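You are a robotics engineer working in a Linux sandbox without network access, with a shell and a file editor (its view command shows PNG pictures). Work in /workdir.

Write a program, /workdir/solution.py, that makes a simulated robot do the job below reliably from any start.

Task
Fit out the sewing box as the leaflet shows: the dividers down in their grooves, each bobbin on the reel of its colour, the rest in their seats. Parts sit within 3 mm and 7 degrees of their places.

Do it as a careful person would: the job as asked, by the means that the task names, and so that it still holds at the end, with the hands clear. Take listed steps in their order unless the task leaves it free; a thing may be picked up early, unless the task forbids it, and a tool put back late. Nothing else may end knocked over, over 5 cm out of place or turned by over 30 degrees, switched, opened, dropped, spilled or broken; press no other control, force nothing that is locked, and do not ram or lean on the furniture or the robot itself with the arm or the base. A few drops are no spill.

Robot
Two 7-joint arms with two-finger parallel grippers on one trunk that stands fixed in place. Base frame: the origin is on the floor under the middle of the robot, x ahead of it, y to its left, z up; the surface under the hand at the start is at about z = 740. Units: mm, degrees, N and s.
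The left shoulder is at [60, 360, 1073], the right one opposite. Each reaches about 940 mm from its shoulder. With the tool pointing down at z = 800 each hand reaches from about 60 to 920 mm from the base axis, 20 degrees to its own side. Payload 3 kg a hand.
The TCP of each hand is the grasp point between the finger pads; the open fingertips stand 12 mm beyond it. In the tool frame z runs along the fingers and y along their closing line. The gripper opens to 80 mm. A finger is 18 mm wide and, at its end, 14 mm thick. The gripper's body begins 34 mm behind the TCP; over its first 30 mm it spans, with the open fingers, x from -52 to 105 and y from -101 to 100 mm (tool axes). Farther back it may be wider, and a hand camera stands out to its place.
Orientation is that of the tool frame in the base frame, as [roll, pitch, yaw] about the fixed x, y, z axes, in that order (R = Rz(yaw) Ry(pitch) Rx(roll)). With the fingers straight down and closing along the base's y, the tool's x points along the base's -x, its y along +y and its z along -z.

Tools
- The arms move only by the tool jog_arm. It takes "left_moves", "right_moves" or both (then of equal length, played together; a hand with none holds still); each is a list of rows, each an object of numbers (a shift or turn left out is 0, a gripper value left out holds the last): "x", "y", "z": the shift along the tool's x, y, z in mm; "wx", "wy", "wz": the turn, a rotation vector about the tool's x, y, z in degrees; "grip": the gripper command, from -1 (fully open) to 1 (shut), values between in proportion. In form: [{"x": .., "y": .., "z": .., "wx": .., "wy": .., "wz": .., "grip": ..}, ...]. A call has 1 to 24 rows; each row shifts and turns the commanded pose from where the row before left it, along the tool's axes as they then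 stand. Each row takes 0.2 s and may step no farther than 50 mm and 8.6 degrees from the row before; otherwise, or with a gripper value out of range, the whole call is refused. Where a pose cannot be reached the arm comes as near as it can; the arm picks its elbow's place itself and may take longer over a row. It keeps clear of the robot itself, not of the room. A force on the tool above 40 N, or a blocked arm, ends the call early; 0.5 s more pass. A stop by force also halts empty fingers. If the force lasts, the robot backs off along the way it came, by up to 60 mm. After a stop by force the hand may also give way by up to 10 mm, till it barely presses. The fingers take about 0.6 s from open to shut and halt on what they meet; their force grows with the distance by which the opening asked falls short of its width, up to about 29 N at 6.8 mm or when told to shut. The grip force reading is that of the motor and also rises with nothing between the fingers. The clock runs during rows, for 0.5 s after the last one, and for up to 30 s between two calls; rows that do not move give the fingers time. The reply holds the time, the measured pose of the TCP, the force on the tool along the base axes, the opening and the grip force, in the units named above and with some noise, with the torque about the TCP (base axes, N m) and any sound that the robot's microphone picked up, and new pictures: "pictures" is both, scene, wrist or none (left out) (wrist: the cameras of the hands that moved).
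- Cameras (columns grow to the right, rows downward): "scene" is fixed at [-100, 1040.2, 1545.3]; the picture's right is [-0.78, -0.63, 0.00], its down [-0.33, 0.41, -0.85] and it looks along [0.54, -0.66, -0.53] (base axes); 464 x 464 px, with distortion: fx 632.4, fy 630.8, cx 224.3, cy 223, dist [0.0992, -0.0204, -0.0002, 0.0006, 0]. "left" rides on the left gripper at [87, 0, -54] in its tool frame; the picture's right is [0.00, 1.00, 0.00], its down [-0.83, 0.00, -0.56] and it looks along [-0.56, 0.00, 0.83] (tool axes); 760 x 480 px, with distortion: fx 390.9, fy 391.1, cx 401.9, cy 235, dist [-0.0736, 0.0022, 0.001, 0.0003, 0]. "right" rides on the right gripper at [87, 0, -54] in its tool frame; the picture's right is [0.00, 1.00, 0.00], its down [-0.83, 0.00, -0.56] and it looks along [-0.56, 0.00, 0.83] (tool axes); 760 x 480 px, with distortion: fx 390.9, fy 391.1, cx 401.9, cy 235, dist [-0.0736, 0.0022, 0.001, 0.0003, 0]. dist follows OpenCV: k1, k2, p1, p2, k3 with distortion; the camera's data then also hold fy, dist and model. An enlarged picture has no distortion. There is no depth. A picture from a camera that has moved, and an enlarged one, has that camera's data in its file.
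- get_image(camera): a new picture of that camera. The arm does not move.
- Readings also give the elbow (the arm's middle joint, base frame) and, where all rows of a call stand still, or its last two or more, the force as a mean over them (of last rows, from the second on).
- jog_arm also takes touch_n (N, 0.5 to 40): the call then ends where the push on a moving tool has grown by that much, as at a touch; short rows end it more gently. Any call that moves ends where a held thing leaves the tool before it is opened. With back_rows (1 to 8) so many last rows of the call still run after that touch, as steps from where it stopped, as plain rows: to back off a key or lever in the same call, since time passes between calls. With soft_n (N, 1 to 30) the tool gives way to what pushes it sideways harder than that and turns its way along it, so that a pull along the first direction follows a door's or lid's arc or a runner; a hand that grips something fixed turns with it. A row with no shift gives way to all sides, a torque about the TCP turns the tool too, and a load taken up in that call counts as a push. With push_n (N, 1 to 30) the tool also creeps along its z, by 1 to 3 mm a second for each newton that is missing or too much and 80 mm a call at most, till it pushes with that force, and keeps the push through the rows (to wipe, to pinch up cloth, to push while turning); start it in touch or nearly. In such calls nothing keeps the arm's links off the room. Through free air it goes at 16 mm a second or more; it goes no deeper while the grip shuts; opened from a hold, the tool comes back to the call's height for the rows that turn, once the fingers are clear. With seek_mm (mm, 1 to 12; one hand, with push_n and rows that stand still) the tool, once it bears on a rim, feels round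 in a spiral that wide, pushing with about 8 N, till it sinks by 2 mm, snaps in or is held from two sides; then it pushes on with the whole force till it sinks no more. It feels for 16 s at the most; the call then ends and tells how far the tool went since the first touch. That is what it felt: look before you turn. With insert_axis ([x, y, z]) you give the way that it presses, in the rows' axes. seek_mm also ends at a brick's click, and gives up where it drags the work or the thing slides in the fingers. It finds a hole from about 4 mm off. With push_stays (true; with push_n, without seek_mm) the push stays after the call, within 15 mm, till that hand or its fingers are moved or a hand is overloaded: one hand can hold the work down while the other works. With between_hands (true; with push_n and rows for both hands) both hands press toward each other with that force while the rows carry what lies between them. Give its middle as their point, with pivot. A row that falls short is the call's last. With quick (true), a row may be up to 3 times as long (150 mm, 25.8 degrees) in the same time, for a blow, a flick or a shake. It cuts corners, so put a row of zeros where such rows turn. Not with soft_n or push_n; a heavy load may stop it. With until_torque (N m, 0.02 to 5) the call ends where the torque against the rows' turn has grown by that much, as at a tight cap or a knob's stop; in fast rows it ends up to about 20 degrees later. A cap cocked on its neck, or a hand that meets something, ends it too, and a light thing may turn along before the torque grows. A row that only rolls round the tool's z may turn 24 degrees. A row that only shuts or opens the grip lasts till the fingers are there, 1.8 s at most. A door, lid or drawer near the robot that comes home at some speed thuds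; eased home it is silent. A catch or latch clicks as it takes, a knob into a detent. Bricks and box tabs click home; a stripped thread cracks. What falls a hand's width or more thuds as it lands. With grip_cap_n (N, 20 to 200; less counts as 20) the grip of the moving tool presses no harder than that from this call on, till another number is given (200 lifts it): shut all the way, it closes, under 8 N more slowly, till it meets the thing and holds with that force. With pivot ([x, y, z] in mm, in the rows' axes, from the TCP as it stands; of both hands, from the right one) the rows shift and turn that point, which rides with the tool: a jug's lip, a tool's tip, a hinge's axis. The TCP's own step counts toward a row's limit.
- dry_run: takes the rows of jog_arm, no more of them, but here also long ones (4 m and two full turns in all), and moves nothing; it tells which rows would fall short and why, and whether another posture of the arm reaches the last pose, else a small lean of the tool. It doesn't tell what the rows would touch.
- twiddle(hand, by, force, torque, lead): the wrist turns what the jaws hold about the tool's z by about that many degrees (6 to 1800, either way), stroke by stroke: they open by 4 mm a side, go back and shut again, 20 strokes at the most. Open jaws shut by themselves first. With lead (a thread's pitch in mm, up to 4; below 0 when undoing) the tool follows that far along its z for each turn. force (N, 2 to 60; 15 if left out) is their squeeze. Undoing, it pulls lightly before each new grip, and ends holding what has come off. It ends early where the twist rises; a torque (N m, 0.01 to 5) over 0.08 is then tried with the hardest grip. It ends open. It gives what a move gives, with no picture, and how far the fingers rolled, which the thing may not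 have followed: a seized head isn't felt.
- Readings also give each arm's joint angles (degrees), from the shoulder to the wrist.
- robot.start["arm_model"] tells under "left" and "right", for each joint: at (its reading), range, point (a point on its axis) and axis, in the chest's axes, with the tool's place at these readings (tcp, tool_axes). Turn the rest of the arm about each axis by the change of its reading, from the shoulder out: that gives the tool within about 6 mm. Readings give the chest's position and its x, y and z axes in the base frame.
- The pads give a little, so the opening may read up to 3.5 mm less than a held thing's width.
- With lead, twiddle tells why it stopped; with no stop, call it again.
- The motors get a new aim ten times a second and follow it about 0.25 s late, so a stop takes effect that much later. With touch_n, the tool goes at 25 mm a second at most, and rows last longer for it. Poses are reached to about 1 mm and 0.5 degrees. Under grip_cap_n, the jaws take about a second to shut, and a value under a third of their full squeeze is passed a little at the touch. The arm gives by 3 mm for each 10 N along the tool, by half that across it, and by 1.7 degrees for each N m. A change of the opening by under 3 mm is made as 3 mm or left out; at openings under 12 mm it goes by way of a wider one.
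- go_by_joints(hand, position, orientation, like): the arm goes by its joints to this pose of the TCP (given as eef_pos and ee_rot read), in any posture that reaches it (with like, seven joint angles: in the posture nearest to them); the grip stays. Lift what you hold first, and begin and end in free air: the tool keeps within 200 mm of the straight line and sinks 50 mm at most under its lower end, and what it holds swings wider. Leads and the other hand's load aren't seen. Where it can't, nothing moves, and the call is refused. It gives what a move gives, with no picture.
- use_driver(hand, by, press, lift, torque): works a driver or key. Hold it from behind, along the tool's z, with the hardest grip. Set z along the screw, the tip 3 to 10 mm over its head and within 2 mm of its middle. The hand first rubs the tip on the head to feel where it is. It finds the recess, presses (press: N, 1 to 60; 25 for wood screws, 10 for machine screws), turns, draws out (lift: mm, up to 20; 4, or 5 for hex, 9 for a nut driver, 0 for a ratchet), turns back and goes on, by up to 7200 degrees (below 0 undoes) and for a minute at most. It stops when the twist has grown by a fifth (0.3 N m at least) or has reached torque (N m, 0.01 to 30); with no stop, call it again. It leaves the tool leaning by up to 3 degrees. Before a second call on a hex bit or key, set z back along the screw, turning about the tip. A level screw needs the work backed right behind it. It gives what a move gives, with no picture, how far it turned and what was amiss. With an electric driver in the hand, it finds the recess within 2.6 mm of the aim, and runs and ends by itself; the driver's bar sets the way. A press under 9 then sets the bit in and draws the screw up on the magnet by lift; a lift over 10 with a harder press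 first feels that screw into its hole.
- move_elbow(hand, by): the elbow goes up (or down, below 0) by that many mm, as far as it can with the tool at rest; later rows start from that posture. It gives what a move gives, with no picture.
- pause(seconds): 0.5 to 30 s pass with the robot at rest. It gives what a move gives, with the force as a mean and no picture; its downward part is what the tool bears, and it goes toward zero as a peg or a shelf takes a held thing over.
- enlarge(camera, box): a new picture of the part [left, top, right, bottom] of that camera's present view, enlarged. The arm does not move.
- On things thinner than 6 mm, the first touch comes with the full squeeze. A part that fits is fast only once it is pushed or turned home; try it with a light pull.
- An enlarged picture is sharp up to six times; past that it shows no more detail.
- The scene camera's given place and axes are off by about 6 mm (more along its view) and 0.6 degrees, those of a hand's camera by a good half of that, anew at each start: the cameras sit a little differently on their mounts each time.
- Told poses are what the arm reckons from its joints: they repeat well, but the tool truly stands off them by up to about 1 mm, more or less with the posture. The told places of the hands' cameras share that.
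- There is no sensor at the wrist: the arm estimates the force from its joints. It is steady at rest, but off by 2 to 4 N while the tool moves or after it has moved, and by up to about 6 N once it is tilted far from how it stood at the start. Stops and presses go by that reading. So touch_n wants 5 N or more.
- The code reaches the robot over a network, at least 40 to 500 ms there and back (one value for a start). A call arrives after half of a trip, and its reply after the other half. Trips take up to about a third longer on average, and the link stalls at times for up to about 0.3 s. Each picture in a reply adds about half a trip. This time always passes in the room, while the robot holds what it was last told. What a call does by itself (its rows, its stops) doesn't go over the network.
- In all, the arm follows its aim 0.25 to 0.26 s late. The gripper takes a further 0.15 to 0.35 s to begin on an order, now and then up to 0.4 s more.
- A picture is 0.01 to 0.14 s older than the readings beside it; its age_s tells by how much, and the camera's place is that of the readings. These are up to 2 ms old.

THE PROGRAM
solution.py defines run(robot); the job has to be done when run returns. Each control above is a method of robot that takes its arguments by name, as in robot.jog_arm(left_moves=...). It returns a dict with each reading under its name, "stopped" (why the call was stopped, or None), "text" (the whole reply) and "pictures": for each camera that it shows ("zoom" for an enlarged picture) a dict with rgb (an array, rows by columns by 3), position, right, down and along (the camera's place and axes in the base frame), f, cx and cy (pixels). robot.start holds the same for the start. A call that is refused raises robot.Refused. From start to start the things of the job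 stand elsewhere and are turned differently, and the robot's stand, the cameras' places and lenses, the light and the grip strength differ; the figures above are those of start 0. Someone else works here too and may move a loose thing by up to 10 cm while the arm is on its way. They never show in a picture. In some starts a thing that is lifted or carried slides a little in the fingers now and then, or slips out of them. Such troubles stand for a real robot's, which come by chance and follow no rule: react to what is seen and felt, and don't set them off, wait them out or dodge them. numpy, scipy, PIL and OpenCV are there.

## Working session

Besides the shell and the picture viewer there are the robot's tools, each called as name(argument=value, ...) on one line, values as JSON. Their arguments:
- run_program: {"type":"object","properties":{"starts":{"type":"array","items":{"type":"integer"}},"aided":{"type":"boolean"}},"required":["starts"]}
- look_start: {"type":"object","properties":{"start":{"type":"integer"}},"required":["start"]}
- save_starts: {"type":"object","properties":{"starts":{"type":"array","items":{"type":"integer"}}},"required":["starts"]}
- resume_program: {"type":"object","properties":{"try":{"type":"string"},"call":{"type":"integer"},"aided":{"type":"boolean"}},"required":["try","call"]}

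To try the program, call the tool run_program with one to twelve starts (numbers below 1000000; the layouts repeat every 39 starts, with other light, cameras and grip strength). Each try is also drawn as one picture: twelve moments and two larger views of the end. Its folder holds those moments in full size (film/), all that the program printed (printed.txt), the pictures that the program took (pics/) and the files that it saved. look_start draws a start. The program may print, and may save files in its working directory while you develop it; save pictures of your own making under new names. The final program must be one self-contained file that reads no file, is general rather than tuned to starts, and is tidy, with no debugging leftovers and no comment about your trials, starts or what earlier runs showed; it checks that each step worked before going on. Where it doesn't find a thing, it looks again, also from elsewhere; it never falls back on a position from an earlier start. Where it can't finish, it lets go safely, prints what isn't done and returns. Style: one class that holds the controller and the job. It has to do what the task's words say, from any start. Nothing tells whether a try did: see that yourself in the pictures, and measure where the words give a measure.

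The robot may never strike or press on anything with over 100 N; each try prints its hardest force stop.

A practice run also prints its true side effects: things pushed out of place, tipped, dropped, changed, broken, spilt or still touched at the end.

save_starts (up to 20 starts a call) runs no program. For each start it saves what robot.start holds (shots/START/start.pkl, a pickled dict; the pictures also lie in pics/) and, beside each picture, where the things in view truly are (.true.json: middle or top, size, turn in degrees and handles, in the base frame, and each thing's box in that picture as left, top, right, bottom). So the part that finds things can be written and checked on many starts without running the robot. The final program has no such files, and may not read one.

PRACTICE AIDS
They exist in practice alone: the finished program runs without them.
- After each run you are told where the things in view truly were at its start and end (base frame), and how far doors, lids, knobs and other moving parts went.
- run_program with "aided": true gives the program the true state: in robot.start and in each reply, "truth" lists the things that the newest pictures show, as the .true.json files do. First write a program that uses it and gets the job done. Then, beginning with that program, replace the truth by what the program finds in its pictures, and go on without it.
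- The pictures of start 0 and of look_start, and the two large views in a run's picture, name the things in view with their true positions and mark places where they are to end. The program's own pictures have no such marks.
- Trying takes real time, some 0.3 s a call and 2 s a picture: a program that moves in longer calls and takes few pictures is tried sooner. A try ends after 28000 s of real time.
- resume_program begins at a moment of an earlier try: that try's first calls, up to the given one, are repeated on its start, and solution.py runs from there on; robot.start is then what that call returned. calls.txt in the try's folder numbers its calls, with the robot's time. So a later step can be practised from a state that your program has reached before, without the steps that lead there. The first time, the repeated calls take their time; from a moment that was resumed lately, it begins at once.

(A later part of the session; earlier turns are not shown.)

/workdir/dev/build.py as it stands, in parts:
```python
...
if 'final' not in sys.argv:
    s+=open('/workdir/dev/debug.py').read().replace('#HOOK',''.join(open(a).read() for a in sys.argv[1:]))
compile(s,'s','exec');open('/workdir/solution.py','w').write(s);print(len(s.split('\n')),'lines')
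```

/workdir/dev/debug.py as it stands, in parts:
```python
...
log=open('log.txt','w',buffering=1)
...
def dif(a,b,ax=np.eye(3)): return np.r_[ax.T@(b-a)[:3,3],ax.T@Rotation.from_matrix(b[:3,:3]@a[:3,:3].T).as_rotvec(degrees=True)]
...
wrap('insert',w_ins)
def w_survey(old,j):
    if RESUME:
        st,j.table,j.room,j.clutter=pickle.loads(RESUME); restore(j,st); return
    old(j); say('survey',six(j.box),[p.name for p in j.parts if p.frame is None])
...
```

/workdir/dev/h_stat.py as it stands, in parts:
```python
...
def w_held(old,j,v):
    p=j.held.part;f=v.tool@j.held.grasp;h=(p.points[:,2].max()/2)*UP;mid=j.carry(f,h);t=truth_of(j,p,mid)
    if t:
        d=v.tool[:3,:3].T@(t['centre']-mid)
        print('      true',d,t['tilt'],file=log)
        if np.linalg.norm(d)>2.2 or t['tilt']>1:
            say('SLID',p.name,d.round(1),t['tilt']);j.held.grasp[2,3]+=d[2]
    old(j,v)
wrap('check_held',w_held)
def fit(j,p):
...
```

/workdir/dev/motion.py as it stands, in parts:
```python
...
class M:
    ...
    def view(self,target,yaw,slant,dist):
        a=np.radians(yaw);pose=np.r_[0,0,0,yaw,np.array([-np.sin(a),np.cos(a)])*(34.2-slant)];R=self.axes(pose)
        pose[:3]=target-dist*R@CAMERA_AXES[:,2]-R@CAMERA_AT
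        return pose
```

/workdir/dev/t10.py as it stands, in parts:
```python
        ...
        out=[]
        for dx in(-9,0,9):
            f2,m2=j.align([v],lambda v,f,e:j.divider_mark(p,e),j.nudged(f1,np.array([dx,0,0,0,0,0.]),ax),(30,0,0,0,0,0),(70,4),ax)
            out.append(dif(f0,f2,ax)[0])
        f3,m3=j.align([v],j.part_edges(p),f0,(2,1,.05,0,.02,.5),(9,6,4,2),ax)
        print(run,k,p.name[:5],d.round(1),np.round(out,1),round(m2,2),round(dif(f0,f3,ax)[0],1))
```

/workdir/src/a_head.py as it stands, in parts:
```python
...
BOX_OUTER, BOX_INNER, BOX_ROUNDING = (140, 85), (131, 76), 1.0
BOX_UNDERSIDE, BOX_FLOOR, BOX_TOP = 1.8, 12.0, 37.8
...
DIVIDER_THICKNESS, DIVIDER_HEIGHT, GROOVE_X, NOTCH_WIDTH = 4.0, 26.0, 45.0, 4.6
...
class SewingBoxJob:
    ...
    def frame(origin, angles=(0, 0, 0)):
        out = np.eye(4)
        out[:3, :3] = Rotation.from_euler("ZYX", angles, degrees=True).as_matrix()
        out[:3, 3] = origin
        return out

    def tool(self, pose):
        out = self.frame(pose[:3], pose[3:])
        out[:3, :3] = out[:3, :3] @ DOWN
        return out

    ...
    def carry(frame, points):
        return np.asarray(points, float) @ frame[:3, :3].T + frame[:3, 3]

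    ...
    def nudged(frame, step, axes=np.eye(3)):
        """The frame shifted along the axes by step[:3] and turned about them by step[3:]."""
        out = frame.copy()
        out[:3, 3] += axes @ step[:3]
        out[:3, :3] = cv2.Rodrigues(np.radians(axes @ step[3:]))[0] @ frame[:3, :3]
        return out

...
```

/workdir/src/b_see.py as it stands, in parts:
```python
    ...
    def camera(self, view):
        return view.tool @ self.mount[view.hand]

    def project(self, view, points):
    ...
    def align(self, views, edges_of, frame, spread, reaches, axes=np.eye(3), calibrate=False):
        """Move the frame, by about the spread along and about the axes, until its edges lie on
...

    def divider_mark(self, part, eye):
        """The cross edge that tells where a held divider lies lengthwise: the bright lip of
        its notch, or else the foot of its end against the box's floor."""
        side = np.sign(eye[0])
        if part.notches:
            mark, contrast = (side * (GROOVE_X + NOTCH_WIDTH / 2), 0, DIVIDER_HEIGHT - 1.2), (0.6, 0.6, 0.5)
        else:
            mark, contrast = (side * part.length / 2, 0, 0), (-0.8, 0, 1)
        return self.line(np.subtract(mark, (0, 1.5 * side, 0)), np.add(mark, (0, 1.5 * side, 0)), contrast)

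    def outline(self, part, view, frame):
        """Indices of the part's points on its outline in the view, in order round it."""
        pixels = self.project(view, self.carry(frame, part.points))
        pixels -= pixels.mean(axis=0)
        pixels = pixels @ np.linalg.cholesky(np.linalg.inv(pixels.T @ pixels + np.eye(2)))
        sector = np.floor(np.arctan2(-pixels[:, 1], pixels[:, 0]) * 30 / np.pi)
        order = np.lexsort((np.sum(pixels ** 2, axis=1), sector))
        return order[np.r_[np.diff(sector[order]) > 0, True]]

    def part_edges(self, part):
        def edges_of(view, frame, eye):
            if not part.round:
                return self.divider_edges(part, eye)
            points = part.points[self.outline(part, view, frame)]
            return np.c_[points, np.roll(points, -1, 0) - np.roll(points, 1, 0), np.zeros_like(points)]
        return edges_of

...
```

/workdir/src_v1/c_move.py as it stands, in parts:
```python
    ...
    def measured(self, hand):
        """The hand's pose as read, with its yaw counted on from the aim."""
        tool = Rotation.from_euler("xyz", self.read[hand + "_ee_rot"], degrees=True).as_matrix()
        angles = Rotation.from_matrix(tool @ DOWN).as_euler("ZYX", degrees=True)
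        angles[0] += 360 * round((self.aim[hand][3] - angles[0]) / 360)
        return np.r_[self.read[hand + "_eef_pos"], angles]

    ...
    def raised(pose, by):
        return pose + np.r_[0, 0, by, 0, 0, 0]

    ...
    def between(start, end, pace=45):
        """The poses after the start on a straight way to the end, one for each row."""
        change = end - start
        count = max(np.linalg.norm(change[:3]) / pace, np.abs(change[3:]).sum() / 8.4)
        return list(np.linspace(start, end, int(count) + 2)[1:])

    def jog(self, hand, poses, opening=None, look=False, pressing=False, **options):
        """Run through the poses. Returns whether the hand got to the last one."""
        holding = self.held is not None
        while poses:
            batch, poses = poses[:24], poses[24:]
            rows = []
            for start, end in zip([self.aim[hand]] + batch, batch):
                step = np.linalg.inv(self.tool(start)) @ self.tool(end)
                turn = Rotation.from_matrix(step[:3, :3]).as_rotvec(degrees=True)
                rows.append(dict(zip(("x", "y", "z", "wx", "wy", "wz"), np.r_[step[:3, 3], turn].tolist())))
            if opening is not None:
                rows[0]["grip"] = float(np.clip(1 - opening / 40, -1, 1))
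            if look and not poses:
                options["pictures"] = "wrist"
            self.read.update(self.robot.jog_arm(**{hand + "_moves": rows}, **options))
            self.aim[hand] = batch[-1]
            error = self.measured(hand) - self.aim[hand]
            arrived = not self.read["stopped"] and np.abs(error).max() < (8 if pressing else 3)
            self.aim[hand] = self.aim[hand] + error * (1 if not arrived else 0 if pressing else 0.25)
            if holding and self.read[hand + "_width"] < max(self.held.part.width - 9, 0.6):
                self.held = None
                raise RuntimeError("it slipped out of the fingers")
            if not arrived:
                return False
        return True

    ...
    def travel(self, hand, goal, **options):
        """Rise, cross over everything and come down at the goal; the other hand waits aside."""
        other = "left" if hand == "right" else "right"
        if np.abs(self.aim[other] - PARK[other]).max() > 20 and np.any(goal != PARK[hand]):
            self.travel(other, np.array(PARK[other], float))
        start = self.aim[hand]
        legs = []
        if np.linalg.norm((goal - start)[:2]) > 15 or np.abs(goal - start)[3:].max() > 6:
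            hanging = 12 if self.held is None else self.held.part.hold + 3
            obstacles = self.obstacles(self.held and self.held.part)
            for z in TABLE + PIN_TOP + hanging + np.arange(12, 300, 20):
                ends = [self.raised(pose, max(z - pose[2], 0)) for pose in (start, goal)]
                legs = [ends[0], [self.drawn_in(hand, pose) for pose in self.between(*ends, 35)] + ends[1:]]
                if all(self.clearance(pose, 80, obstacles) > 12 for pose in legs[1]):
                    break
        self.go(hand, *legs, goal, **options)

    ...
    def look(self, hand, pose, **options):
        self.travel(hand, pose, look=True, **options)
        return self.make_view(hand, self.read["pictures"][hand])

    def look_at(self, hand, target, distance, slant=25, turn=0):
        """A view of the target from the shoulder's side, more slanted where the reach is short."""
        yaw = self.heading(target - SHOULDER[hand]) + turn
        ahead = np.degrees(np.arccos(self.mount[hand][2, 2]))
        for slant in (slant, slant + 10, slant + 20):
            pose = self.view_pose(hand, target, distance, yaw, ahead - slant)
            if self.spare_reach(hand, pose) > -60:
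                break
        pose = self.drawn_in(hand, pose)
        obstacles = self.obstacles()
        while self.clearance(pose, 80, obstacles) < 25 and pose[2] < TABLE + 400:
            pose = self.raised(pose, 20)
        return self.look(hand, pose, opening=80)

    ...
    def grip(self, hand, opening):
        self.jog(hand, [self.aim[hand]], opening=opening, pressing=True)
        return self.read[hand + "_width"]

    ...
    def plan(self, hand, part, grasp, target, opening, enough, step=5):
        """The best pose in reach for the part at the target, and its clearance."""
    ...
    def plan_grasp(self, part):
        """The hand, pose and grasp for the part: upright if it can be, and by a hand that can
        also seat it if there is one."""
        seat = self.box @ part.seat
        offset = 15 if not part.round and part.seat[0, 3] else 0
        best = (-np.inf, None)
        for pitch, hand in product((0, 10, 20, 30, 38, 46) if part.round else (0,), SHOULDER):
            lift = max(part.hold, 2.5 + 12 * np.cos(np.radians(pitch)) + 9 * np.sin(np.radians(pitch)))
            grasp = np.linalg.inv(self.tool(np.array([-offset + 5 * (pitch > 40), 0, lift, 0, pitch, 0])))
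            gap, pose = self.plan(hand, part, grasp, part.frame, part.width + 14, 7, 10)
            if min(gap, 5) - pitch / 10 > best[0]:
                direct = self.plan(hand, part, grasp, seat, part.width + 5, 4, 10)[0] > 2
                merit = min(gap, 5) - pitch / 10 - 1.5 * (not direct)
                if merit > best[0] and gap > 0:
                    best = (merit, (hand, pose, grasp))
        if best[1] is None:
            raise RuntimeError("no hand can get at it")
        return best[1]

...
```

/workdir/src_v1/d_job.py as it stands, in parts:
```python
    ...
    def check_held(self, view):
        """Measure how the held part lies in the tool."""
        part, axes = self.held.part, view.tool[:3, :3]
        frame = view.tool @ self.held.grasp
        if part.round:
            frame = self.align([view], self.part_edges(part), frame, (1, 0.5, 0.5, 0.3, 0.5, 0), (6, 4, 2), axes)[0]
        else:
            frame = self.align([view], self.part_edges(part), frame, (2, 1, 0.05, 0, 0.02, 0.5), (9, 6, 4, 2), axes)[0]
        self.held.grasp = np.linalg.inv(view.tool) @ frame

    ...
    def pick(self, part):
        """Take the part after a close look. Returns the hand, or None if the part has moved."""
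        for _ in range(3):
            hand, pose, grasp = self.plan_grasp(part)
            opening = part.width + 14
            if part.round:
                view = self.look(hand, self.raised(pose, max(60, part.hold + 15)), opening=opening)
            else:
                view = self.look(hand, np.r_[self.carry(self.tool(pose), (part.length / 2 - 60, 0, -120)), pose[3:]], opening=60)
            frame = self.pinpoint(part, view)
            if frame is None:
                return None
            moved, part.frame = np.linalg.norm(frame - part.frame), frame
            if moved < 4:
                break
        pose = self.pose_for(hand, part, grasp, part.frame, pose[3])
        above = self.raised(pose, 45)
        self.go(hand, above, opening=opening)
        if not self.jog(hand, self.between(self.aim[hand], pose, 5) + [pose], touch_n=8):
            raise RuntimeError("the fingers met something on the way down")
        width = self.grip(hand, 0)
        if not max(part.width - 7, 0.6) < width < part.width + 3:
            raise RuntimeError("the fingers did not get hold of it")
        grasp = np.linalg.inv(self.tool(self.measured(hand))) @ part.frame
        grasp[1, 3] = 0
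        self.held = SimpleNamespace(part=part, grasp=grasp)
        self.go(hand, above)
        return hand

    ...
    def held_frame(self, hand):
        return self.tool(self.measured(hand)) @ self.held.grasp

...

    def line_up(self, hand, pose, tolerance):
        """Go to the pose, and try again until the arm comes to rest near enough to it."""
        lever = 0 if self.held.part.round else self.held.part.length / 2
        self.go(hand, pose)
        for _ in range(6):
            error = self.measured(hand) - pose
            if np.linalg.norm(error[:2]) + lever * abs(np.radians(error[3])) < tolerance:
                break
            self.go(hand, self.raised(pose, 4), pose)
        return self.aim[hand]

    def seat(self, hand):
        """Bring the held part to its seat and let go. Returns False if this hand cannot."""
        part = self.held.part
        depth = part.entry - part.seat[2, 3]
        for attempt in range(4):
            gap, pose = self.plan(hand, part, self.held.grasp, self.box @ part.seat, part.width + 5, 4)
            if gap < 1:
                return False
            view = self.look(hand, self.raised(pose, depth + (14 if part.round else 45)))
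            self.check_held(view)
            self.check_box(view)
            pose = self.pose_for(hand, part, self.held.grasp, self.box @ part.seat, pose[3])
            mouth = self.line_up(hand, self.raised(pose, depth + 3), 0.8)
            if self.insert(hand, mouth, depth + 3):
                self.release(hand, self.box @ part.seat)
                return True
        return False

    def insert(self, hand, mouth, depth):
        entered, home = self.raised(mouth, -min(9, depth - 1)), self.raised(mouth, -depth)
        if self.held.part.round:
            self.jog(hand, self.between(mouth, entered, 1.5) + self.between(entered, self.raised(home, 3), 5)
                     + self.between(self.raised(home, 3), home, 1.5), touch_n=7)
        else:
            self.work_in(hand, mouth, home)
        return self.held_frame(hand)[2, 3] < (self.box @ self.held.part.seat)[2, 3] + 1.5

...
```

View /workdir/pics/a.png

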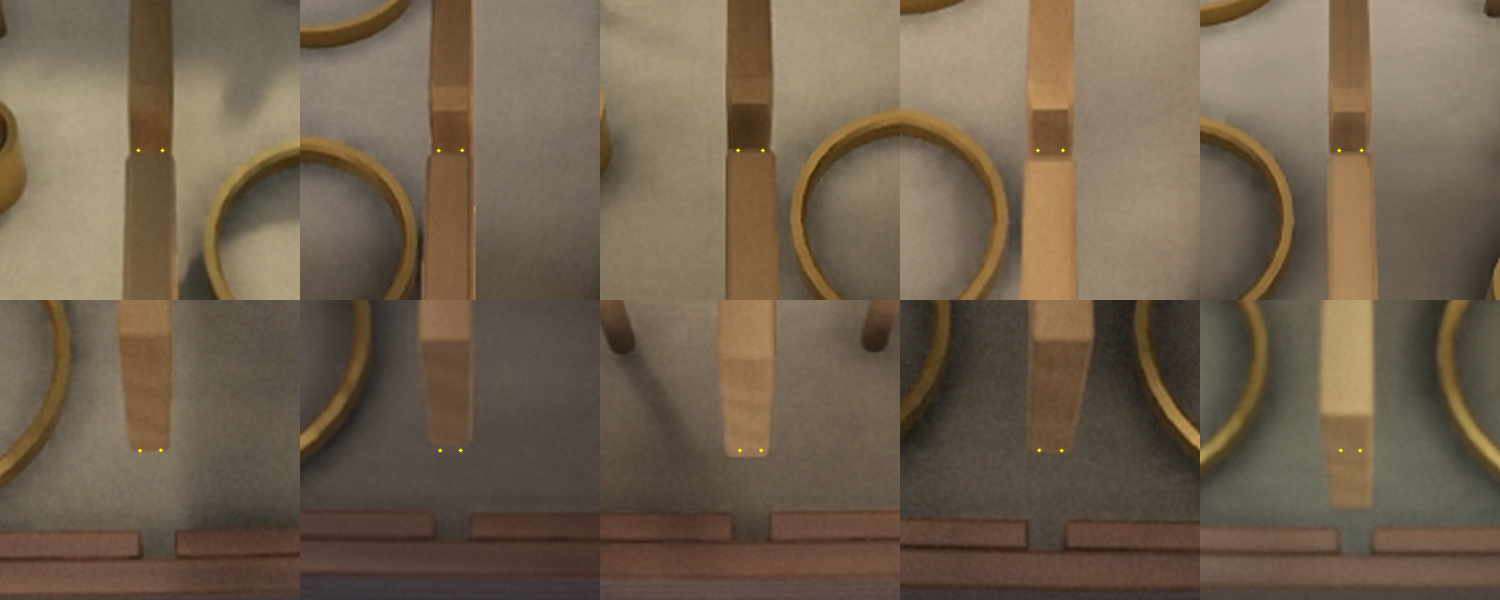

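```bash
cd /workdir; python3 - <<'E'
s=open('src/b_see.py').read()
a=s.index('    def divider_mark');b=s.index('    def outline')
s=s[:a]+'''    def slide_to_marks(self, part, view, frame):
        """Shift a held divider's frame lengthwise to where its cross edges show best: both lips
        of the dark notch below the camera, or else the foot of its end against the box's floor."""
        side = np.sign((self.camera(view) - frame)[:3, 3] @ frame[:3, 0])
        if part.notches:
            marks = [(GROOVE_X + lip * NOTCH_WIDTH / 2, DIVIDER_HEIGHT - 1.2, (-0.3 * lip, 0, lip)) for lip in (1, -1)]
        else:
            marks = [(part.length / 2, 0, (-1, 0, 1))]
        shifts = np.arange(-10, 10, 0.1)[:, None] * frame[:3, 0]
        logs, score = np.log(view.image + 4), 0
        for (x, z, contrast), y, beyond in product(marks, (-1, 0, 1), (-0.7, -0.3, 0.3, 0.7)):
            pixels = self.project(view, self.carry(frame, (side * (x + beyond), y, z)) + shifts)
            score += np.sign(beyond) * cv2.remap(logs, pixels[None].astype(np.float32), None, cv2.INTER_LINEAR)[0] @ contrast
        self.dbg = score
        return self.nudged(frame, np.r_[shifts[np.argmax(score)], 0, 0, 0])

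'''+s[b:]
open('src/b_see.py','w').write(s)
s=open('dev/t10.py').read()
s=s.replace("for dx in(-9,0,9):","for dx in(-7,7,0):").replace("f2,m2=j.align([v],lambda v,f,e:j.divider_mark(p,e),j.nudged(f1,np.array([dx,0,0,0,0,0.]),ax),(30,0,0,0,0,0),(70,4),ax)","f2=j.slide_to_marks(p,v,j.nudged(f1,np.array([dx,0,0,0,0,0.]),ax));sc=j.dbg;m2=sc[abs(np.arange(200)-sc.argmax())>15].max()/sc.max()")
s=s.replace("round(m2,2),","round(sc.max(),1),round(m2,2),")
open('dev/t10.py','w').write(s)
E
python3 dev/t10.py | sort -k3,3
```

```text
013_start1 36 first [ 0.4 -0.2 -0.2] [ 0.6 13.4  0.6] 1.3 0.14 0.6
013_start3 35 first [-0.6  0.3  0.6] [ 0.2 14.4  0.2] 2.2 0.17 0.1
013_start5 35 first [ 0.  -0.1  0.6] [ 0.5 13.4  0.5] 1.8 0.09 0.3
013_start6 43 first [ 0.4  0.1 -0.2] [ 0.3 14.1  0.3] 2.0 0.13 0.3
016_start10 35 first [-0.7  0.  -0.6] [ 0.3 15.9  0.3] 2.4 0.1 0.1
016_start15 36 first [ 0.1 -0.2  0.2] [ 0.1 12.7  0.1] 1.7 0.07 0.0
016_start16 36 first [-0.  -0.4 -0.8] [ 0.2 13.8  0.2] 1.7 0.15 0.2
016_start17 35 first [-1.2 -0.8  0.4] [-0.2 16.5 -0.2] 2.0 0.08 -0.1
016_start8 36 first [ 0.6 -0.1  0.1] [ 0.4 13.6  0.4] 1.9 0.17 0.3
016_start9 37 first [5.9 0.2 0.6] [ 1.7 16.7  6. ] 2.0 0.09 1.6
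013_start1 25 long  [-0.2  0.   0.2] [0.6 0.5 0.6] 4.1 0.09 0.5
013_start3 24 long  [-1.4 -0.6 -0.2] [-0.2 -0.2 -0.2] 4.7 0.09 -0.2
013_start4 25 long  [-1.7 -0.3  2.8] [-0.2 -0.2 -0.1] 5.6 0.08 -0.2
013_start5 24 long  [-1.3  0.8 -0.4] [0.1 0.1 0.1] 4.9 0.08 0.1
013_start6 24 long  [-0.6 -0.2 -0. ] [0.5 0.5 0.5] 4.9 0.07 0.5
013_start6 28 long  [-1.4 -0.  -0.6] [-0.  0. -0.] 4.7 0.08 -0.0
016_start10 24 long  [-1.2  0.1  0.1] [0.2 0.1 0.2] 2.4 0.2 0.1
016_start11 25 long  [-0.7  0.4  3.7] [0.5 0.5 0.5] 5.7 0.07 0.4
016_start13 25 long  [-1.8 -0.3 -0.1] [-0.9 -0.9 -0.9] 4.0 0.1 -0.8
016_start15 24 long  [-1.2  0.2 -0.1] [-0.  0.  0.] 4.9 0.07 -0.1
016_start16 24 long  [-0.9  0.1  0.3] [0.2 0.1 0.1] 3.4 0.09 0.1
016_start17 24 long  [-0.7 -0.9  0.4] [0.3 0.2 0.3] 3.7 0.11 0.2
016_start7 25 long  [-0.6  0.8  0.6] [0.2 0.2 0.2] 2.9 0.17 0.3
016_start8 25 long  [-0.4  0.5 -0.5] [0.2 0.2 0.2] 4.6 0.1 0.2
016_start9 25 long  [-0.5  0.2 -0.1] [0.5 0.6 0.6] 2.8 0.11 0.6
013_start1 47 secon [-0.4 -0.2 -0.3] [ 0.3 13.7  0.3] 1.4 0.29 0.2
013_start3 46 secon [-0.1  0.4  0.5] [0.2 0.2 0.2] 2.2 0.33 0.2
013_start5 47 secon [-0.1 -0.3  0.1] [ 0.5 13.3  0.5] 1.9 0.11 0.4
013_start6 54 secon [0. 0. 0.] [ 0.1 14.2  0.1] 2.1 0.14 0.2
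016_start10 46 secon [-0.4  0.  -0.6] [ 0.5 16.3  0.5] 2.4 0.09 0.2
016_start13 49 secon [0.  0.2 0.3] [-0.  16.1  0. ] 2.0 0.09 0.0
016_start15 47 secon [-0.7  0.5 -0.5] [-0.5 14.3 -0.5] 1.6 0.11 -0.5
016_start16 48 secon [-0.4 -0.2  0.3] [-0.  13.2  0. ] 1.7 0.32 -0.1
016_start17 46 secon [-2.  -0.4 -0.2] [-0.4 15.8 -0.4] 2.1 0.08 -0.4
```

```bash
cd /workdir; python3 - <<'E'
def sub(f,a,b,n=1):
    s=open(f).read(); assert s.count(a)>=1,(f,a); open(f,'w').write(s.replace(a,b) if n==0 else s.replace(a,b,n))
A,B,C,D=['src/'+x for x in('a_head.py','b_see.py','c_move.py','d_job.py')]
sub(B,"        self.dbg = score\n","")
sub(B,"np.arange(-10, 10, 0.1)","np.arange(-9, 9, 0.1)")
sub(C,"offset = 15 if","offset = 20 if")
sub(C,"hanging = 12 if self.held is None else self.held.part.hold + 3","hanging = 12 if self.held is None else self.held.part.hold + (3 if self.held.part.round else 10)")
sub(C,"return self.look(hand, pose, opening=80)","return self.look(hand, pose, opening=None if self.held else 80)")
sub(D,'''            frame = self.align([view], self.part_edges(part), frame, (2, 1, 0.05, 0, 0.02, 0.5), (9, 6, 4, 2), axes)[0]
''','''            frame = self.align([view], self.part_edges(part), frame, (0, 1, 0, 0, 0, 0.5), (9, 6, 3), axes)[0]
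            frame = self.slide_to_marks(part, view, frame)
            frame = self.align([view], self.part_edges(part), frame, (0.5, 0.5, 0, 0, 0, 0.3), (3, 2), axes)[0]
''')
sub(D,'''        if not self.jog(hand, self.between(self.aim[hand], pose, 5) + [pose], touch_n=8):
            raise''','''        if not any(self.jog(hand, self.between(self.aim[hand], pose, pace) + [pose], touch_n=force)
                   for pace, force in ((5, 8), (2, 12))):
            raise''')
sub(D,'''    def line_up(self''','''    def square_up(self, hand):
        """Stand the held divider on the box's rim. That turns it level between the fingers and
        tells how low it hangs; if it has slid up or down, the fingers take hold anew."""
        part = self.held.part
        rims = [self.box @ part.seat for _ in range(2)]
        for rim, side in zip(rims, (1, -1)):
            across = side * np.abs(part.seat[:2, 1]) * np.add(BOX_OUTER, BOX_INNER) / 2
            rim[:3, 3] = self.carry(self.box, np.r_[across, BOX_TOP])
        (gap, pose), rim = max(((self.plan(hand, part, self.held.grasp, rim, 12, 4), rim) for rim in rims),
                               key=lambda item: min(item[0][0], 8) - self.travel_cost(hand, item[0][1]))
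        if gap < 0:
            raise RuntimeError("the box's rim is not free")
        self.travel(hand, self.raised(pose, 30))
        if self.jog(hand, self.between(self.aim[hand], self.raised(pose, -16), 2), touch_n=12):
            raise RuntimeError("it did not come to stand on the rim")
        sunk = pose[2] - self.measured(hand)[2]
        if abs(sunk) > 2:
            self.grip(hand, 12)
            self.jog(hand, [pose, pose])
            self.grip(hand, 0)
        rim[:2, 3] = self.held_frame(hand)[:2, 3]
        self.held.grasp[2, 3] = (np.linalg.inv(self.tool(self.measured(hand))) @ rim)[2, 3]

    def travel_cost(self, hand, pose):
        return np.inf if pose is None else np.linalg.norm((pose - self.aim[hand])[:3]) / 500

    def line_up(self''')
sub(D,'''        for attempt in range(4):
            gap, pose = self.plan(hand, part, self.held.grasp, self.box @ part.seat, part.width + 5, 4)
            if gap < 1:''','''        for attempt in range(4):
            if not part.round:
                self.square_up(hand)
            gap, pose = self.plan(hand, part, self.held.grasp, self.box @ part.seat, part.width + 5, 4)
            if gap < 0:''')
sub(D,'''                     + self.between(self.raised(home, 3), home, 1.5), touch_n=7)''','''                     + self.between(self.raised(home, 3), self.raised(home, -3), 1.5), touch_n=7)''')
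sub('dev/h_stat.py',";j.held.grasp[2,3]+=d[2]","")
sub('dev/h_stat.py',"    old(j,v)\n","    g=j.held.grasp.copy();old(j,v);print('      fit',dif(g,j.held.grasp),file=log)\n")
sub('dev/debug.py',"def w_survey(","def w_sq(old,j,h):\n    g=j.held.grasp.copy();old(j,h);print('      squared',dif(g,j.held.grasp)[2].round(1),file=log)\nwrap('square_up',w_sq)\ndef w_survey(")
E
python3 dev/build.py dev/h_stat.py
```

```text
1114 lines
```

run_program(starts=[7], aided=true)

```text
start 7: the program ran to its end; ended at 595 s after 223 calls; force stops 0; side effects: none; picture: runs/018_start7/film.png
truly, at the start (base frame, mm): sewing box middle [493.0, 118.0, 774.0], turned 174.0 degrees; long divider middle [563.0, 504.0, 759.0], turned 6.0 degrees; short divider middle [567.0, 468.0, 759.0], turned 6.0 degrees; short divider middle [571.0, 433.0, 759.0], turned 6.0 degrees; red cotton reel middle [774.0, -48.0, 760.0], turned -98.0 degrees; red bobbin middle [477.0, -62.0, 746.0], turned -111.0 degrees; yellow cotton reel middle [590.0, -169.0, 760.0], turned -171.0 degrees; yellow bobbin middle [693.0, 232.0, 746.0], turned 125.0 degrees; green cotton reel middle [504.0, 263.0, 760.0], turned 54.0 degrees; green bobbin middle [654.0, 330.0, 746.0], turned -167.0 degrees; blue cotton reel middle [735.0, -118.0, 760.0], turned -158.0 degrees; blue bobbin middle [730.0, 33.0, 746.0], turned 156.0 degrees; purple cotton reel middle [682.0, 183.0, 760.0], turned -129.0 degrees; purple bobbin middle [525.0, -98.0, 746.0], turned -130.0 degrees; needle tube middle [757.0, 98.0, 772.0], turned -141.0 degrees; round tape measure middle [592.0, -39.0, 750.0], turned 115.0 degrees
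truly, at the end (base frame, mm): sewing box middle [492.0, 118.0, 774.0], turned 174.0 degrees; long divider middle [492.0, 118.0, 765.0], turned -6.0 degrees; short divider middle [448.0, 123.0, 765.0], turned -96.0 degrees; short divider middle [537.0, 114.0, 765.0], turned -96.0 degrees; red cotton reel middle [597.0, 68.0, 772.0], turned -105.0 degrees; red bobbin middle [597.0, 67.0, 798.0], turned -86.0 degrees; yellow cotton reel middle [557.0, 72.0, 772.0], turned -147.0 degrees; yellow bobbin middle [556.0, 71.0, 798.0], turned 103.0 degrees; green cotton reel middle [509.0, 76.0, 772.0], turned 38.0 degrees; green bobbin middle [509.0, 77.0, 798.0], turned 162.0 degrees; blue cotton reel middle [421.0, 86.0, 772.0], turned -169.0 degrees; blue bobbin middle [421.0, 85.0, 798.0], turned -170.0 degrees; purple cotton reel middle [380.0, 90.0, 772.0], turned -139.0 degrees; purple bobbin middle [381.0, 90.0, 798.0], turned -131.0 degrees; needle tube middle [467.0, 80.0, 784.0], turned -157.0 degrees; round tape measure middle [585.0, 148.0, 762.0], turned 95.0 degrees
#18 survey [492.55 117.82 740.17   0.     0.   174.28] []
#108 find_again
#213 tape measure the left hand did not get through: out of reach
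#215 find_again
#217 tape measure no hand can get at it
#217 find_again
#219 tape measure no hand can get at it
#219 find_again
#221 tape measure no hand can get at it
#221 tape measure False 54 s
not done: tape measure
#223 end 595.1 cpu 21
```

```bash
cd /workdir; sed -n 28,75p runs/018_start7/log.txt | cut -c1-170; grep -A14 "===== tape" runs/018_start7/log.txt | cut -c1-200
```

```text
#21 t91.4 l n11 {'touch_n': 8} p[563.3, 503.1, 770.8] r[-179.9, 0.3, -173.8] F[1.3, -1.4, 0.9] T[-0.02, 0.22, 0.04] w17.8  
#22 t92.7 l n1  p[563.3, 503.1, 770.8] r[-179.9, -0.2, -173.8] F[0.9, -0.3, 1.3] T[-0.06, 0.19, 0.09] w3.2  
#23 t93.8 l n2  p[563.8, 503.9, 815.7] r[-179.9, -0.2, -173.8] F[2.0, -0.8, 0.1] T[0.04, 0.06, -0.08] w3.2  
#24 t97.5 l n15  p[501.5, 197.9, 833.1] r[-179.8, -0.1, 174.3] F[1.2, 0.3, 2.8] T[-0.06, 0.06, -0.07] w3.2  
#25 t102.3 l n24 {'touch_n': 12} p[501.7, 198.0, 802.6] r[-179.8, -0.1, 174.3] F[1.3, -0.2, 0.8] T[0.04, 0.06, -0.01] w3.2 row 21 (left hand): touch 
      squared -0.2
#26 t105.0 l n10  p[491.4, 117.4, 847.5] r[-179.9, -0.2, 173.9] F[1.4, 0.3, 0.9] T[-0.07, 0.18, 0.07] w3.2  
      true [-0.41  0.71 -0.14] 0
      align check_held [-0.    0.04  0.    0.   -0.    0.09] 0.6
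      align check_held [ 0.1  -0.01  0.    0.   -0.    0.01] 0.88
      fit [ 0.3   0.04  0.   -0.   -0.    0.1 ]
      align check_box [-0.06 -0.21  0.    0.    0.   -0.01] 0.94
#27 t106.3 l n2  p[492.2, 117.7, 805.7] r[-179.9, -0.1, 173.9] F[0.6, -1.8, 1.1] T[0.08, -0.11, 0.04] w3.2  
#28 t107.8 l n4  p[492.4, 117.9, 805.0] r[-179.9, -0.2, 174.4] F[1.7, -1.2, 1.4] T[0.0, 0.09, 0.04] w3.2  
#29 t109.3 l n4  p[492.5, 117.6, 805.5] r[-179.9, -0.2, 174.4] F[0.8, -0.3, 1.4] T[0.04, -0.04, -0.02] w3.2  
#30 t114.2 l n21  p[492.9, 116.9, 798.2] r[-179.9, -0.3, 174.3] F[0.6, 1.0, 1.1] T[-0.11, -0.07, -0.07] w3.2  
#31 t117.3 l n12 {'touch_n': 8} p[492.8, 117.5, 776.7] r[-180.0, -0.1, 174.3] F[-0.6, 0.8, 6.5] T[-0.11, -0.09, -0.11] w3.2  
      insert True from [   0.16    0.01   28.7    -0.      0.   -179.82] to [  -0.19    0.04   -0.1    -0.16   -0.16 -179.92]
#32 t118.6 l n1  p[492.9, 117.5, 774.6] r[-179.9, -0.1, 174.3] F[0.7, 0.3, 2.5] T[-0.15, 0.0, 0.01] w12.2  
#33 t119.9 l n3  p[492.4, 117.5, 834.4] r[-179.9, -0.1, 174.3] F[0.6, -0.7, 0.7] T[-0.06, -0.01, -0.04] w12.2  
===== first short divider 33
      plan first short divider left [550.11 430.41 770.     6.     0.     0.  ]
#34 t124.2 l n16  p[531.4, 428.2, 890.8] r[179.8, 0.0, -174.1] F[1.7, -2.6, 1.3] T[0.2, 0.12, 0.05] w59.7  
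      align pinpoint [ 1.08 -0.51  0.    0.    0.    0.32] 1.0
#35 t126.2 l n3  p[551.2, 429.5, 815.1] r[179.8, 0.0, -173.6] F[0.5, 0.3, 2.8] T[-0.18, -0.07, 0.0] w17.8  
#36 t129.1 l n11 {'touch_n': 8} p[551.4, 429.8, 770.5] r[179.8, 0.0, -173.6] F[1.3, -0.5, 2.1] T[0.04, 0.07, 0.07] w17.8  
#37 t130.4 l n1  p[551.4, 429.8, 770.6] r[179.8, 0.0, -173.6] F[1.4, -0.6, 2.2] T[0.05, 0.07, 0.08] w3.2  
#38 t131.5 l n2  p[551.6, 430.0, 815.3] r[179.8, 0.0, -173.6] F[0.8, -0.9, 0.9] T[0.04, 0.04, -0.01] w3.2  
#39 t136.1 l n19  p[628.7, 123.8, 832.6] r[179.9, 0.0, 84.5] F[1.2, -1.2, 1.7] T[0.18, 0.01, 0.07] w3.2  
#40 t140.8 l n24 {'touch_n': 12} p[629.0, 123.3, 802.4] r[179.9, 0.0, 84.5] F[0.9, -1.1, 1.0] T[-0.07, 0.04, -0.01] w3.2 row 20 (left hand): touch 
      squared -0.2
#41 t143.6 l n10  p[538.9, 133.9, 847.6] r[179.9, 0.0, 83.9] F[1.4, -0.7, 1.7] T[0.11, 0.1, -0.08] w3.2  
      true [-0.14  0.14  0.16] 0
      align check_held [-0.   -0.05  0.   -0.    0.   -0.14] 0.81
      align check_held [ 0.01  0.   -0.   -0.   -0.    0.  ] 0.94
      fit [-0.39 -0.05 -0.   -0.    0.   -0.14]
      align check_box [-0.01  0.06  0.    0.    0.   -0.08] 0.78
#42 t144.8 l n2  p[539.6, 133.5, 805.4] r[179.9, 0.0, 83.9] F[1.4, -1.8, 0.8] T[0.05, 0.1, 0.05] w3.2  
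#43 t149.7 l n21  p[538.9, 133.8, 798.3] r[179.9, 0.0, 84.0] F[2.3, -0.2, 1.4] T[0.0, 0.0, 0.03] w3.2  
#44 t153.1 l n12 {'touch_n': 8} p[539.0, 133.6, 776.5] r[179.9, 0.0, 84.0] F[0.0, -1.2, 2.9] T[0.12, -0.07, 0.02] w3.2 row 12 (left hand): touch 
      insert True from [-0.18 -0.27 28.8   0.   -0.1  -0.23] to [ 0.39 -0.3  -0.1   0.   -0.1  -0.13]
#45 t154.7 l n1  p[539.0, 133.6, 776.5] r[179.9, 0.0, 84.0] F[-0.2, -1.1, 2.9] T[0.13, -0.08, 0.01] w12.2  
#46 t156.0 l n3  p[538.8, 133.6, 835.9] r[179.9, 0.0, 84.0] F[0.8, 0.0, 0.4] T[0.01, 0.03, 0.08] w12.2  
===== second short divider 46
      plan second short divider left [545.11 465.41 770.     6.     0.     0.  ]
#47 t161.3 l n19  p[526.8, 463.7, 889.6] r[-179.9, 0.2, -174.0] F[0.7, -1.4, 1.2] T[0.07, 0.02, 0.03] w60.2  
      align pinpoint [2.48 0.12 0.   0.   0.   0.3 ] 1.0
#48 t163.3 l n3  p[548.3, 466.0, 814.4] r[-179.9, -0.2, -174.0] F[0.7, -1.0, 0.7] T[0.06, 0.05, -0.08] w17.8  
===== tape measure 201
      plan tape measure left [591.66 -40.32 762.   -40.    -0.     0.  ]
#202 t541.2 r n24  p[399.0, -419.0, 1048.5] r[-179.8, 0.2, -180.0] F[-1.2, 0.3, -0.2] T[-0.23, -0.19, -0.18] w59.7  
#203 t547.3 l n24  p[591.9, -40.7, 821.7] r[179.9, 0.3, 140.0] F[0.6, -1.1, -0.2] T[0.03, -0.01, 0.1] w57.5  
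#204 t548.2 l n1  p[591.9, -40.4, 821.9] r[179.9, 0.3, 140.0] F[0.5, -1.1, -0.2] T[0.04, -0.02, 0.09] w57.5  
      align pinpoint [-0.15 -0.09  0.    0.    0.    0.  ] 0.83
#205 t549.5 l n2  p[591.5, -39.5, 806.9] r[179.9, 0.1, 140.0] F[-0.2, -0.1, 1.0] T[-0.05, -0.11, 0.04] w57.5  
#206 t552.2 l n10 {'touch_n': 8} p[591.9, -39.8, 762.1] r[179.9, 0.1, 140.0] F[0.5, -0.4, 2.4] T[-0.01, -0.05, 0.1] w57.5  
#207 t554.0 l n1  p[591.9, -39.8, 761.9] r[179.9, 0.1, 140.0] F[0.4, -0.5, 2.4] T[-0.01, -0.06, 0.1] w42.7  
#208 t555.1 l n2  p[591.2, -40.0, 807.4] r[179.9, 0.1, 140.0] F[1.1, -0.3, 1.8] T[0.05, 0.04, -0.03] w42.7  
#209 t558.5 l n13  p[583.8, 147.0, 793.7] r[180.0, 0.2, 119.6] F[1.2, 0.9, 0.5] T[-0.05, 0.08, -0.12] w42.7  
      true [ 0.39  0.65 -0.2 ] 0
      align check_held [ 0.32 -0.01 -0.37 -0.03 -0.18  0.  ] 0.88
      fit [ 0.32 -0.01 -0.37 -0.03 -0.18  0.  ]
      align check_box [ 0.41  0.72  0.    0.    0.   -0.27] 0.47
```

```bash
cd /workdir; grep -A22 "===== tape" runs/018_start7/log.txt | tail -8 | cut -c1-200; grep -c SLID runs/018_start7/log.txt; grep "insert" runs/018_start7/log.txt | cut -c1-130; grep -A4 "true" runs/018_start7/log.txt | grep "true\|check_held\|check_box" | tail -42 | paste - - - | sed 's/  */ /g' | cut -c1-170
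```

```text
#210 t559.8 l n2  p[583.8, 147.1, 782.4] r[180.0, 0.2, 119.6] F[1.1, 0.3, 1.5] T[-0.06, 0.24, -0.08] w42.7  
#211 t562.9 l n12 {'touch_n': 7} p[584.7, 146.8, 773.8] r[179.9, 0.2, 119.6] F[1.9, 0.2, 7.0] T[0.11, 0.3, -0.06] w42.7  
      insert True from [  0.35   0.34   8.7    0.21  -0.37 165.35] to [ -0.6    0.53   0.1    0.31  -0.27 165.35]
#212 t564.6 l n1  p[584.6, 146.7, 773.9] r[180.0, 0.2, 119.6] F[1.6, -0.5, 0.6] T[0.08, 0.22, -0.06] w49.7  
#213 t565.9 l n3  p[584.4, 146.7, 830.4] r[-180.0, 0.2, 119.7] F[1.5, 0.0, 0.1] T[-0.08, 0.16, -0.14] w49.7  
    tape measure the left hand did not get through: out of reach
#214 t567.0 l n1  p[584.4, 146.8, 830.5] r[179.8, -0.3, 119.6] F[1.8, 0.1, 0.4] T[-0.01, 0.15, -0.09] w57.5  
#215 t568.5 l n4  p[584.3, 146.7, 900.7] r[179.8, -0.3, 119.7] F[2.3, -0.1, 2.2] T[-0.01, 0.15, 0.0] w57.5  
0
      insert True from [   0.16    0.01   28.7    -0.      0.   -179.82] to [  -0.19    0.04   -0.1    -0.16   -0.16 -179.92]
      insert True from [-0.18 -0.27 28.8   0.   -0.1  -0.23] to [ 0.39 -0.3  -0.1   0.   -0.1  -0.13]
      insert True from [ 0.1  -0.02 28.1  -0.1   0.1  -0.15] to [-0.26  0.2  -0.7   0.5   0.1  -0.25]
      insert True from [ -0.16  -0.39  58.94  -0.02   0.07 179.78] to [ -0.12  -0.79  -0.36  -0.02   0.07 179.78]
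      insert True from [   0.34    0.43   59.43    0.13   -0.04 -149.83] to [  -0.57   -0.14   -0.17    0.01    0.02 -149.83]
      insert True from [  0.29  -0.36  58.94   0.4   -0.05 169.78] to [ -0.23  -0.21  -0.06   0.4   -0.05 169.88]
      insert True from [ -0.59   0.32  60.19   0.17   0.26 174.73] to [ -0.23  -0.67  -0.01   0.08   0.07 174.73]
      insert True from [  0.22  -0.62  59.15   0.21  -0.16 174.78] to [ -0.2   -0.36  -0.35   0.21  -0.16 174.78]
      insert True from [  -0.     -0.13   18.71   -0.12    0.24 -150.04] to [   0.24    0.5     0.01   -0.12    0.24 -150.04]
      insert True from [  0.35   0.07  18.22   0.29   0.07 164.42] to [ -0.17   0.22  -0.28   0.29   0.07 164.42]
      insert True from [  0.29  -0.37  19.93   0.26  -0.16 154.7 ] to [  0.02  -0.7   -0.17   0.26  -0.16 154.7 ]
      insert True from [   0.22    0.43   19.15    0.14    0.22 -140.22] to [  -0.15    0.09   -0.25    0.14    0.22 -140.22]
      insert True from [  -0.07   -0.2    18.68    0.28    0.15 -175.05] to [  -0.48   -0.14   -0.32    0.28    0.15 -175.05]
      insert True from [ -0.    -0.43  18.53   0.35  -0.04 100.05] to [  0.44   0.22  -0.17   0.35  -0.04 100.05]
      insert True from [  0.34   0.61  18.89  -0.42   0.04 170.2 ] to [ -0.11   0.06  -0.31  -0.42   0.04 170.2 ]
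      insert True from [  -0.21    0.02   10.29    0.08   -0.36 -135.42] to [  -0.94   -0.67    0.49   -0.06   -0.14 -135.02]
      insert True from [  0.35   0.34   8.7    0.21  -0.37 165.35] to [ -0.6    0.53   0.1    0.31  -0.27 165.35]
 align check_held [ 0.01 0. -0. -0. -0. 0. ] 0.94	 align check_box [-0.01 0.06 0. 0. 0. -0.08] 0.78	 true [-0.06 -0.21 -0.53] 1
 align check_held [ 0. 0.04 -0. -0. 0. -0.12] 0.82	 align check_held [-0.02 -0.01 -0. -0. -0. 0.03] 0.97	 align check_box [-0.16 0.16 0. 0. 0. 0.05] 0.74
 true [-1.02 0.25 -0.21] 0	 align check_held [-0.18 -0.01 0.29 -0.04 -0.1 -0. ] 0.92	 align check_box [-0.22 -0.61 0. 0. 0. -0.03] 0.81
 true [-0.31 0.24 -0.5 ] 0	 align check_held [ 0.33 -0.08 -0.3 0.01 -0.1 -0. ] 0.96	 align check_box [0.3 0.51 0. 0. 0. 0.01] 0.84
 true [0.13 0.22 0.5 ] 0	 align check_held [ 0.05 -0.01 -0.01 0.06 -0.07 -0. ] 0.9	 align check_box [ 0.19 -0.27 0. 0. 0. 0.09] 0.76
 true [-0.34 1.11 -0.09] 1	 align check_held [ 0.05 0.04 -0.06 -0.03 -0.06 0. ] 0.91	 align check_box [-0.26 -0.16 0. 0. 0. -0.05] 0.64
 true [ 0.11 0.82 -0.5 ] 0	 align check_held [ 0.14 0.01 -0.32 0.07 -0.06 0. ] 0.93	 align check_box [ 0.13 0.42 0. 0. 0. -0.05] 0.64
 true [-0.33 0.79 0.15] 0	 align check_held [-0.27 -0.01 0.02 -0.01 0.03 -0. ] 1.0	 align check_box [-0.19 -0.2 0. 0. 0. -0.07] 0.79
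 true [-0.28 0.31 0.05] 0	 align check_held [ 0.06 -0.06 -0.19 -0. -0.07 0. ] 1.0	 align check_box [0.16 0.26 0. 0. 0. 0.14] 0.8
 true [0.39 0.62 0.05] 0	 align check_held [ 0.04 -0.03 -0.2 -0.02 -0.11 0. ] 0.97	 align check_box [ 0.18 -0.03 0. 0. 0. 0.02] 0.75
 true [-0.17 0.5 -0.05] 0	 align check_held [ 0.13 -0.07 -0.21 -0.01 -0.16 -0. ] 0.86	 align check_box [-0.26 0.11 0. 0. 0. -0.08] 0.55
 true [ 0.39 -0.4 -0.05] 0	 align check_held [ 0.35 -0.08 -0.14 -0.02 -0.11 0. ] 0.94	 align check_box [0.14 0.04 0. 0. 0. 0.03] 0.6
 true [ 0.61 0.11 -0.8 ] 1	 align check_held [-0.11 -0.56 -0.46 0.3 0.17 -0. ] 0.91	 align check_box [-0.38 -0.15 0. 0. 0. 0.05] 0.52
 true [ 0.39 0.65 -0.2 ] 0	 align check_held [ 0.32 -0.01 -0.37 -0.03 -0.18 0. ] 0.88	 align check_box [ 0.41 0.72 0. 0. 0. -0.27] 0.47
```

```bash
cd /workdir; python3 - <<'E'
def sub(f,a,b,n=1):
    s=open(f).read(); assert s.count(a)>=1,(f,a); open(f,'w').write(s.replace(a,b) if n==0 else s.replace(a,b,n))
A,B,C,D=['src/'+x for x in('a_head.py','b_see.py','c_move.py','d_job.py')]
sub(C,'''            arrived = not self.read["stopped"] and np.abs(error).max() < (8 if pressing else 3)
            self.aim[hand] = self.aim[hand] + error * (1 if not arrived else 0 if pressing else 0.25)
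''','''            arrived = not self.read["stopped"] and np.abs(error).max() < 8
            if not (arrived and pressing):
                self.aim[hand] = self.aim[hand] + error * (0.25 if arrived and np.abs(error).max() < 1.5 else 1)
''')
E
python3 dev/build.py dev/h_stat.py
```

```text
1115 lines
```

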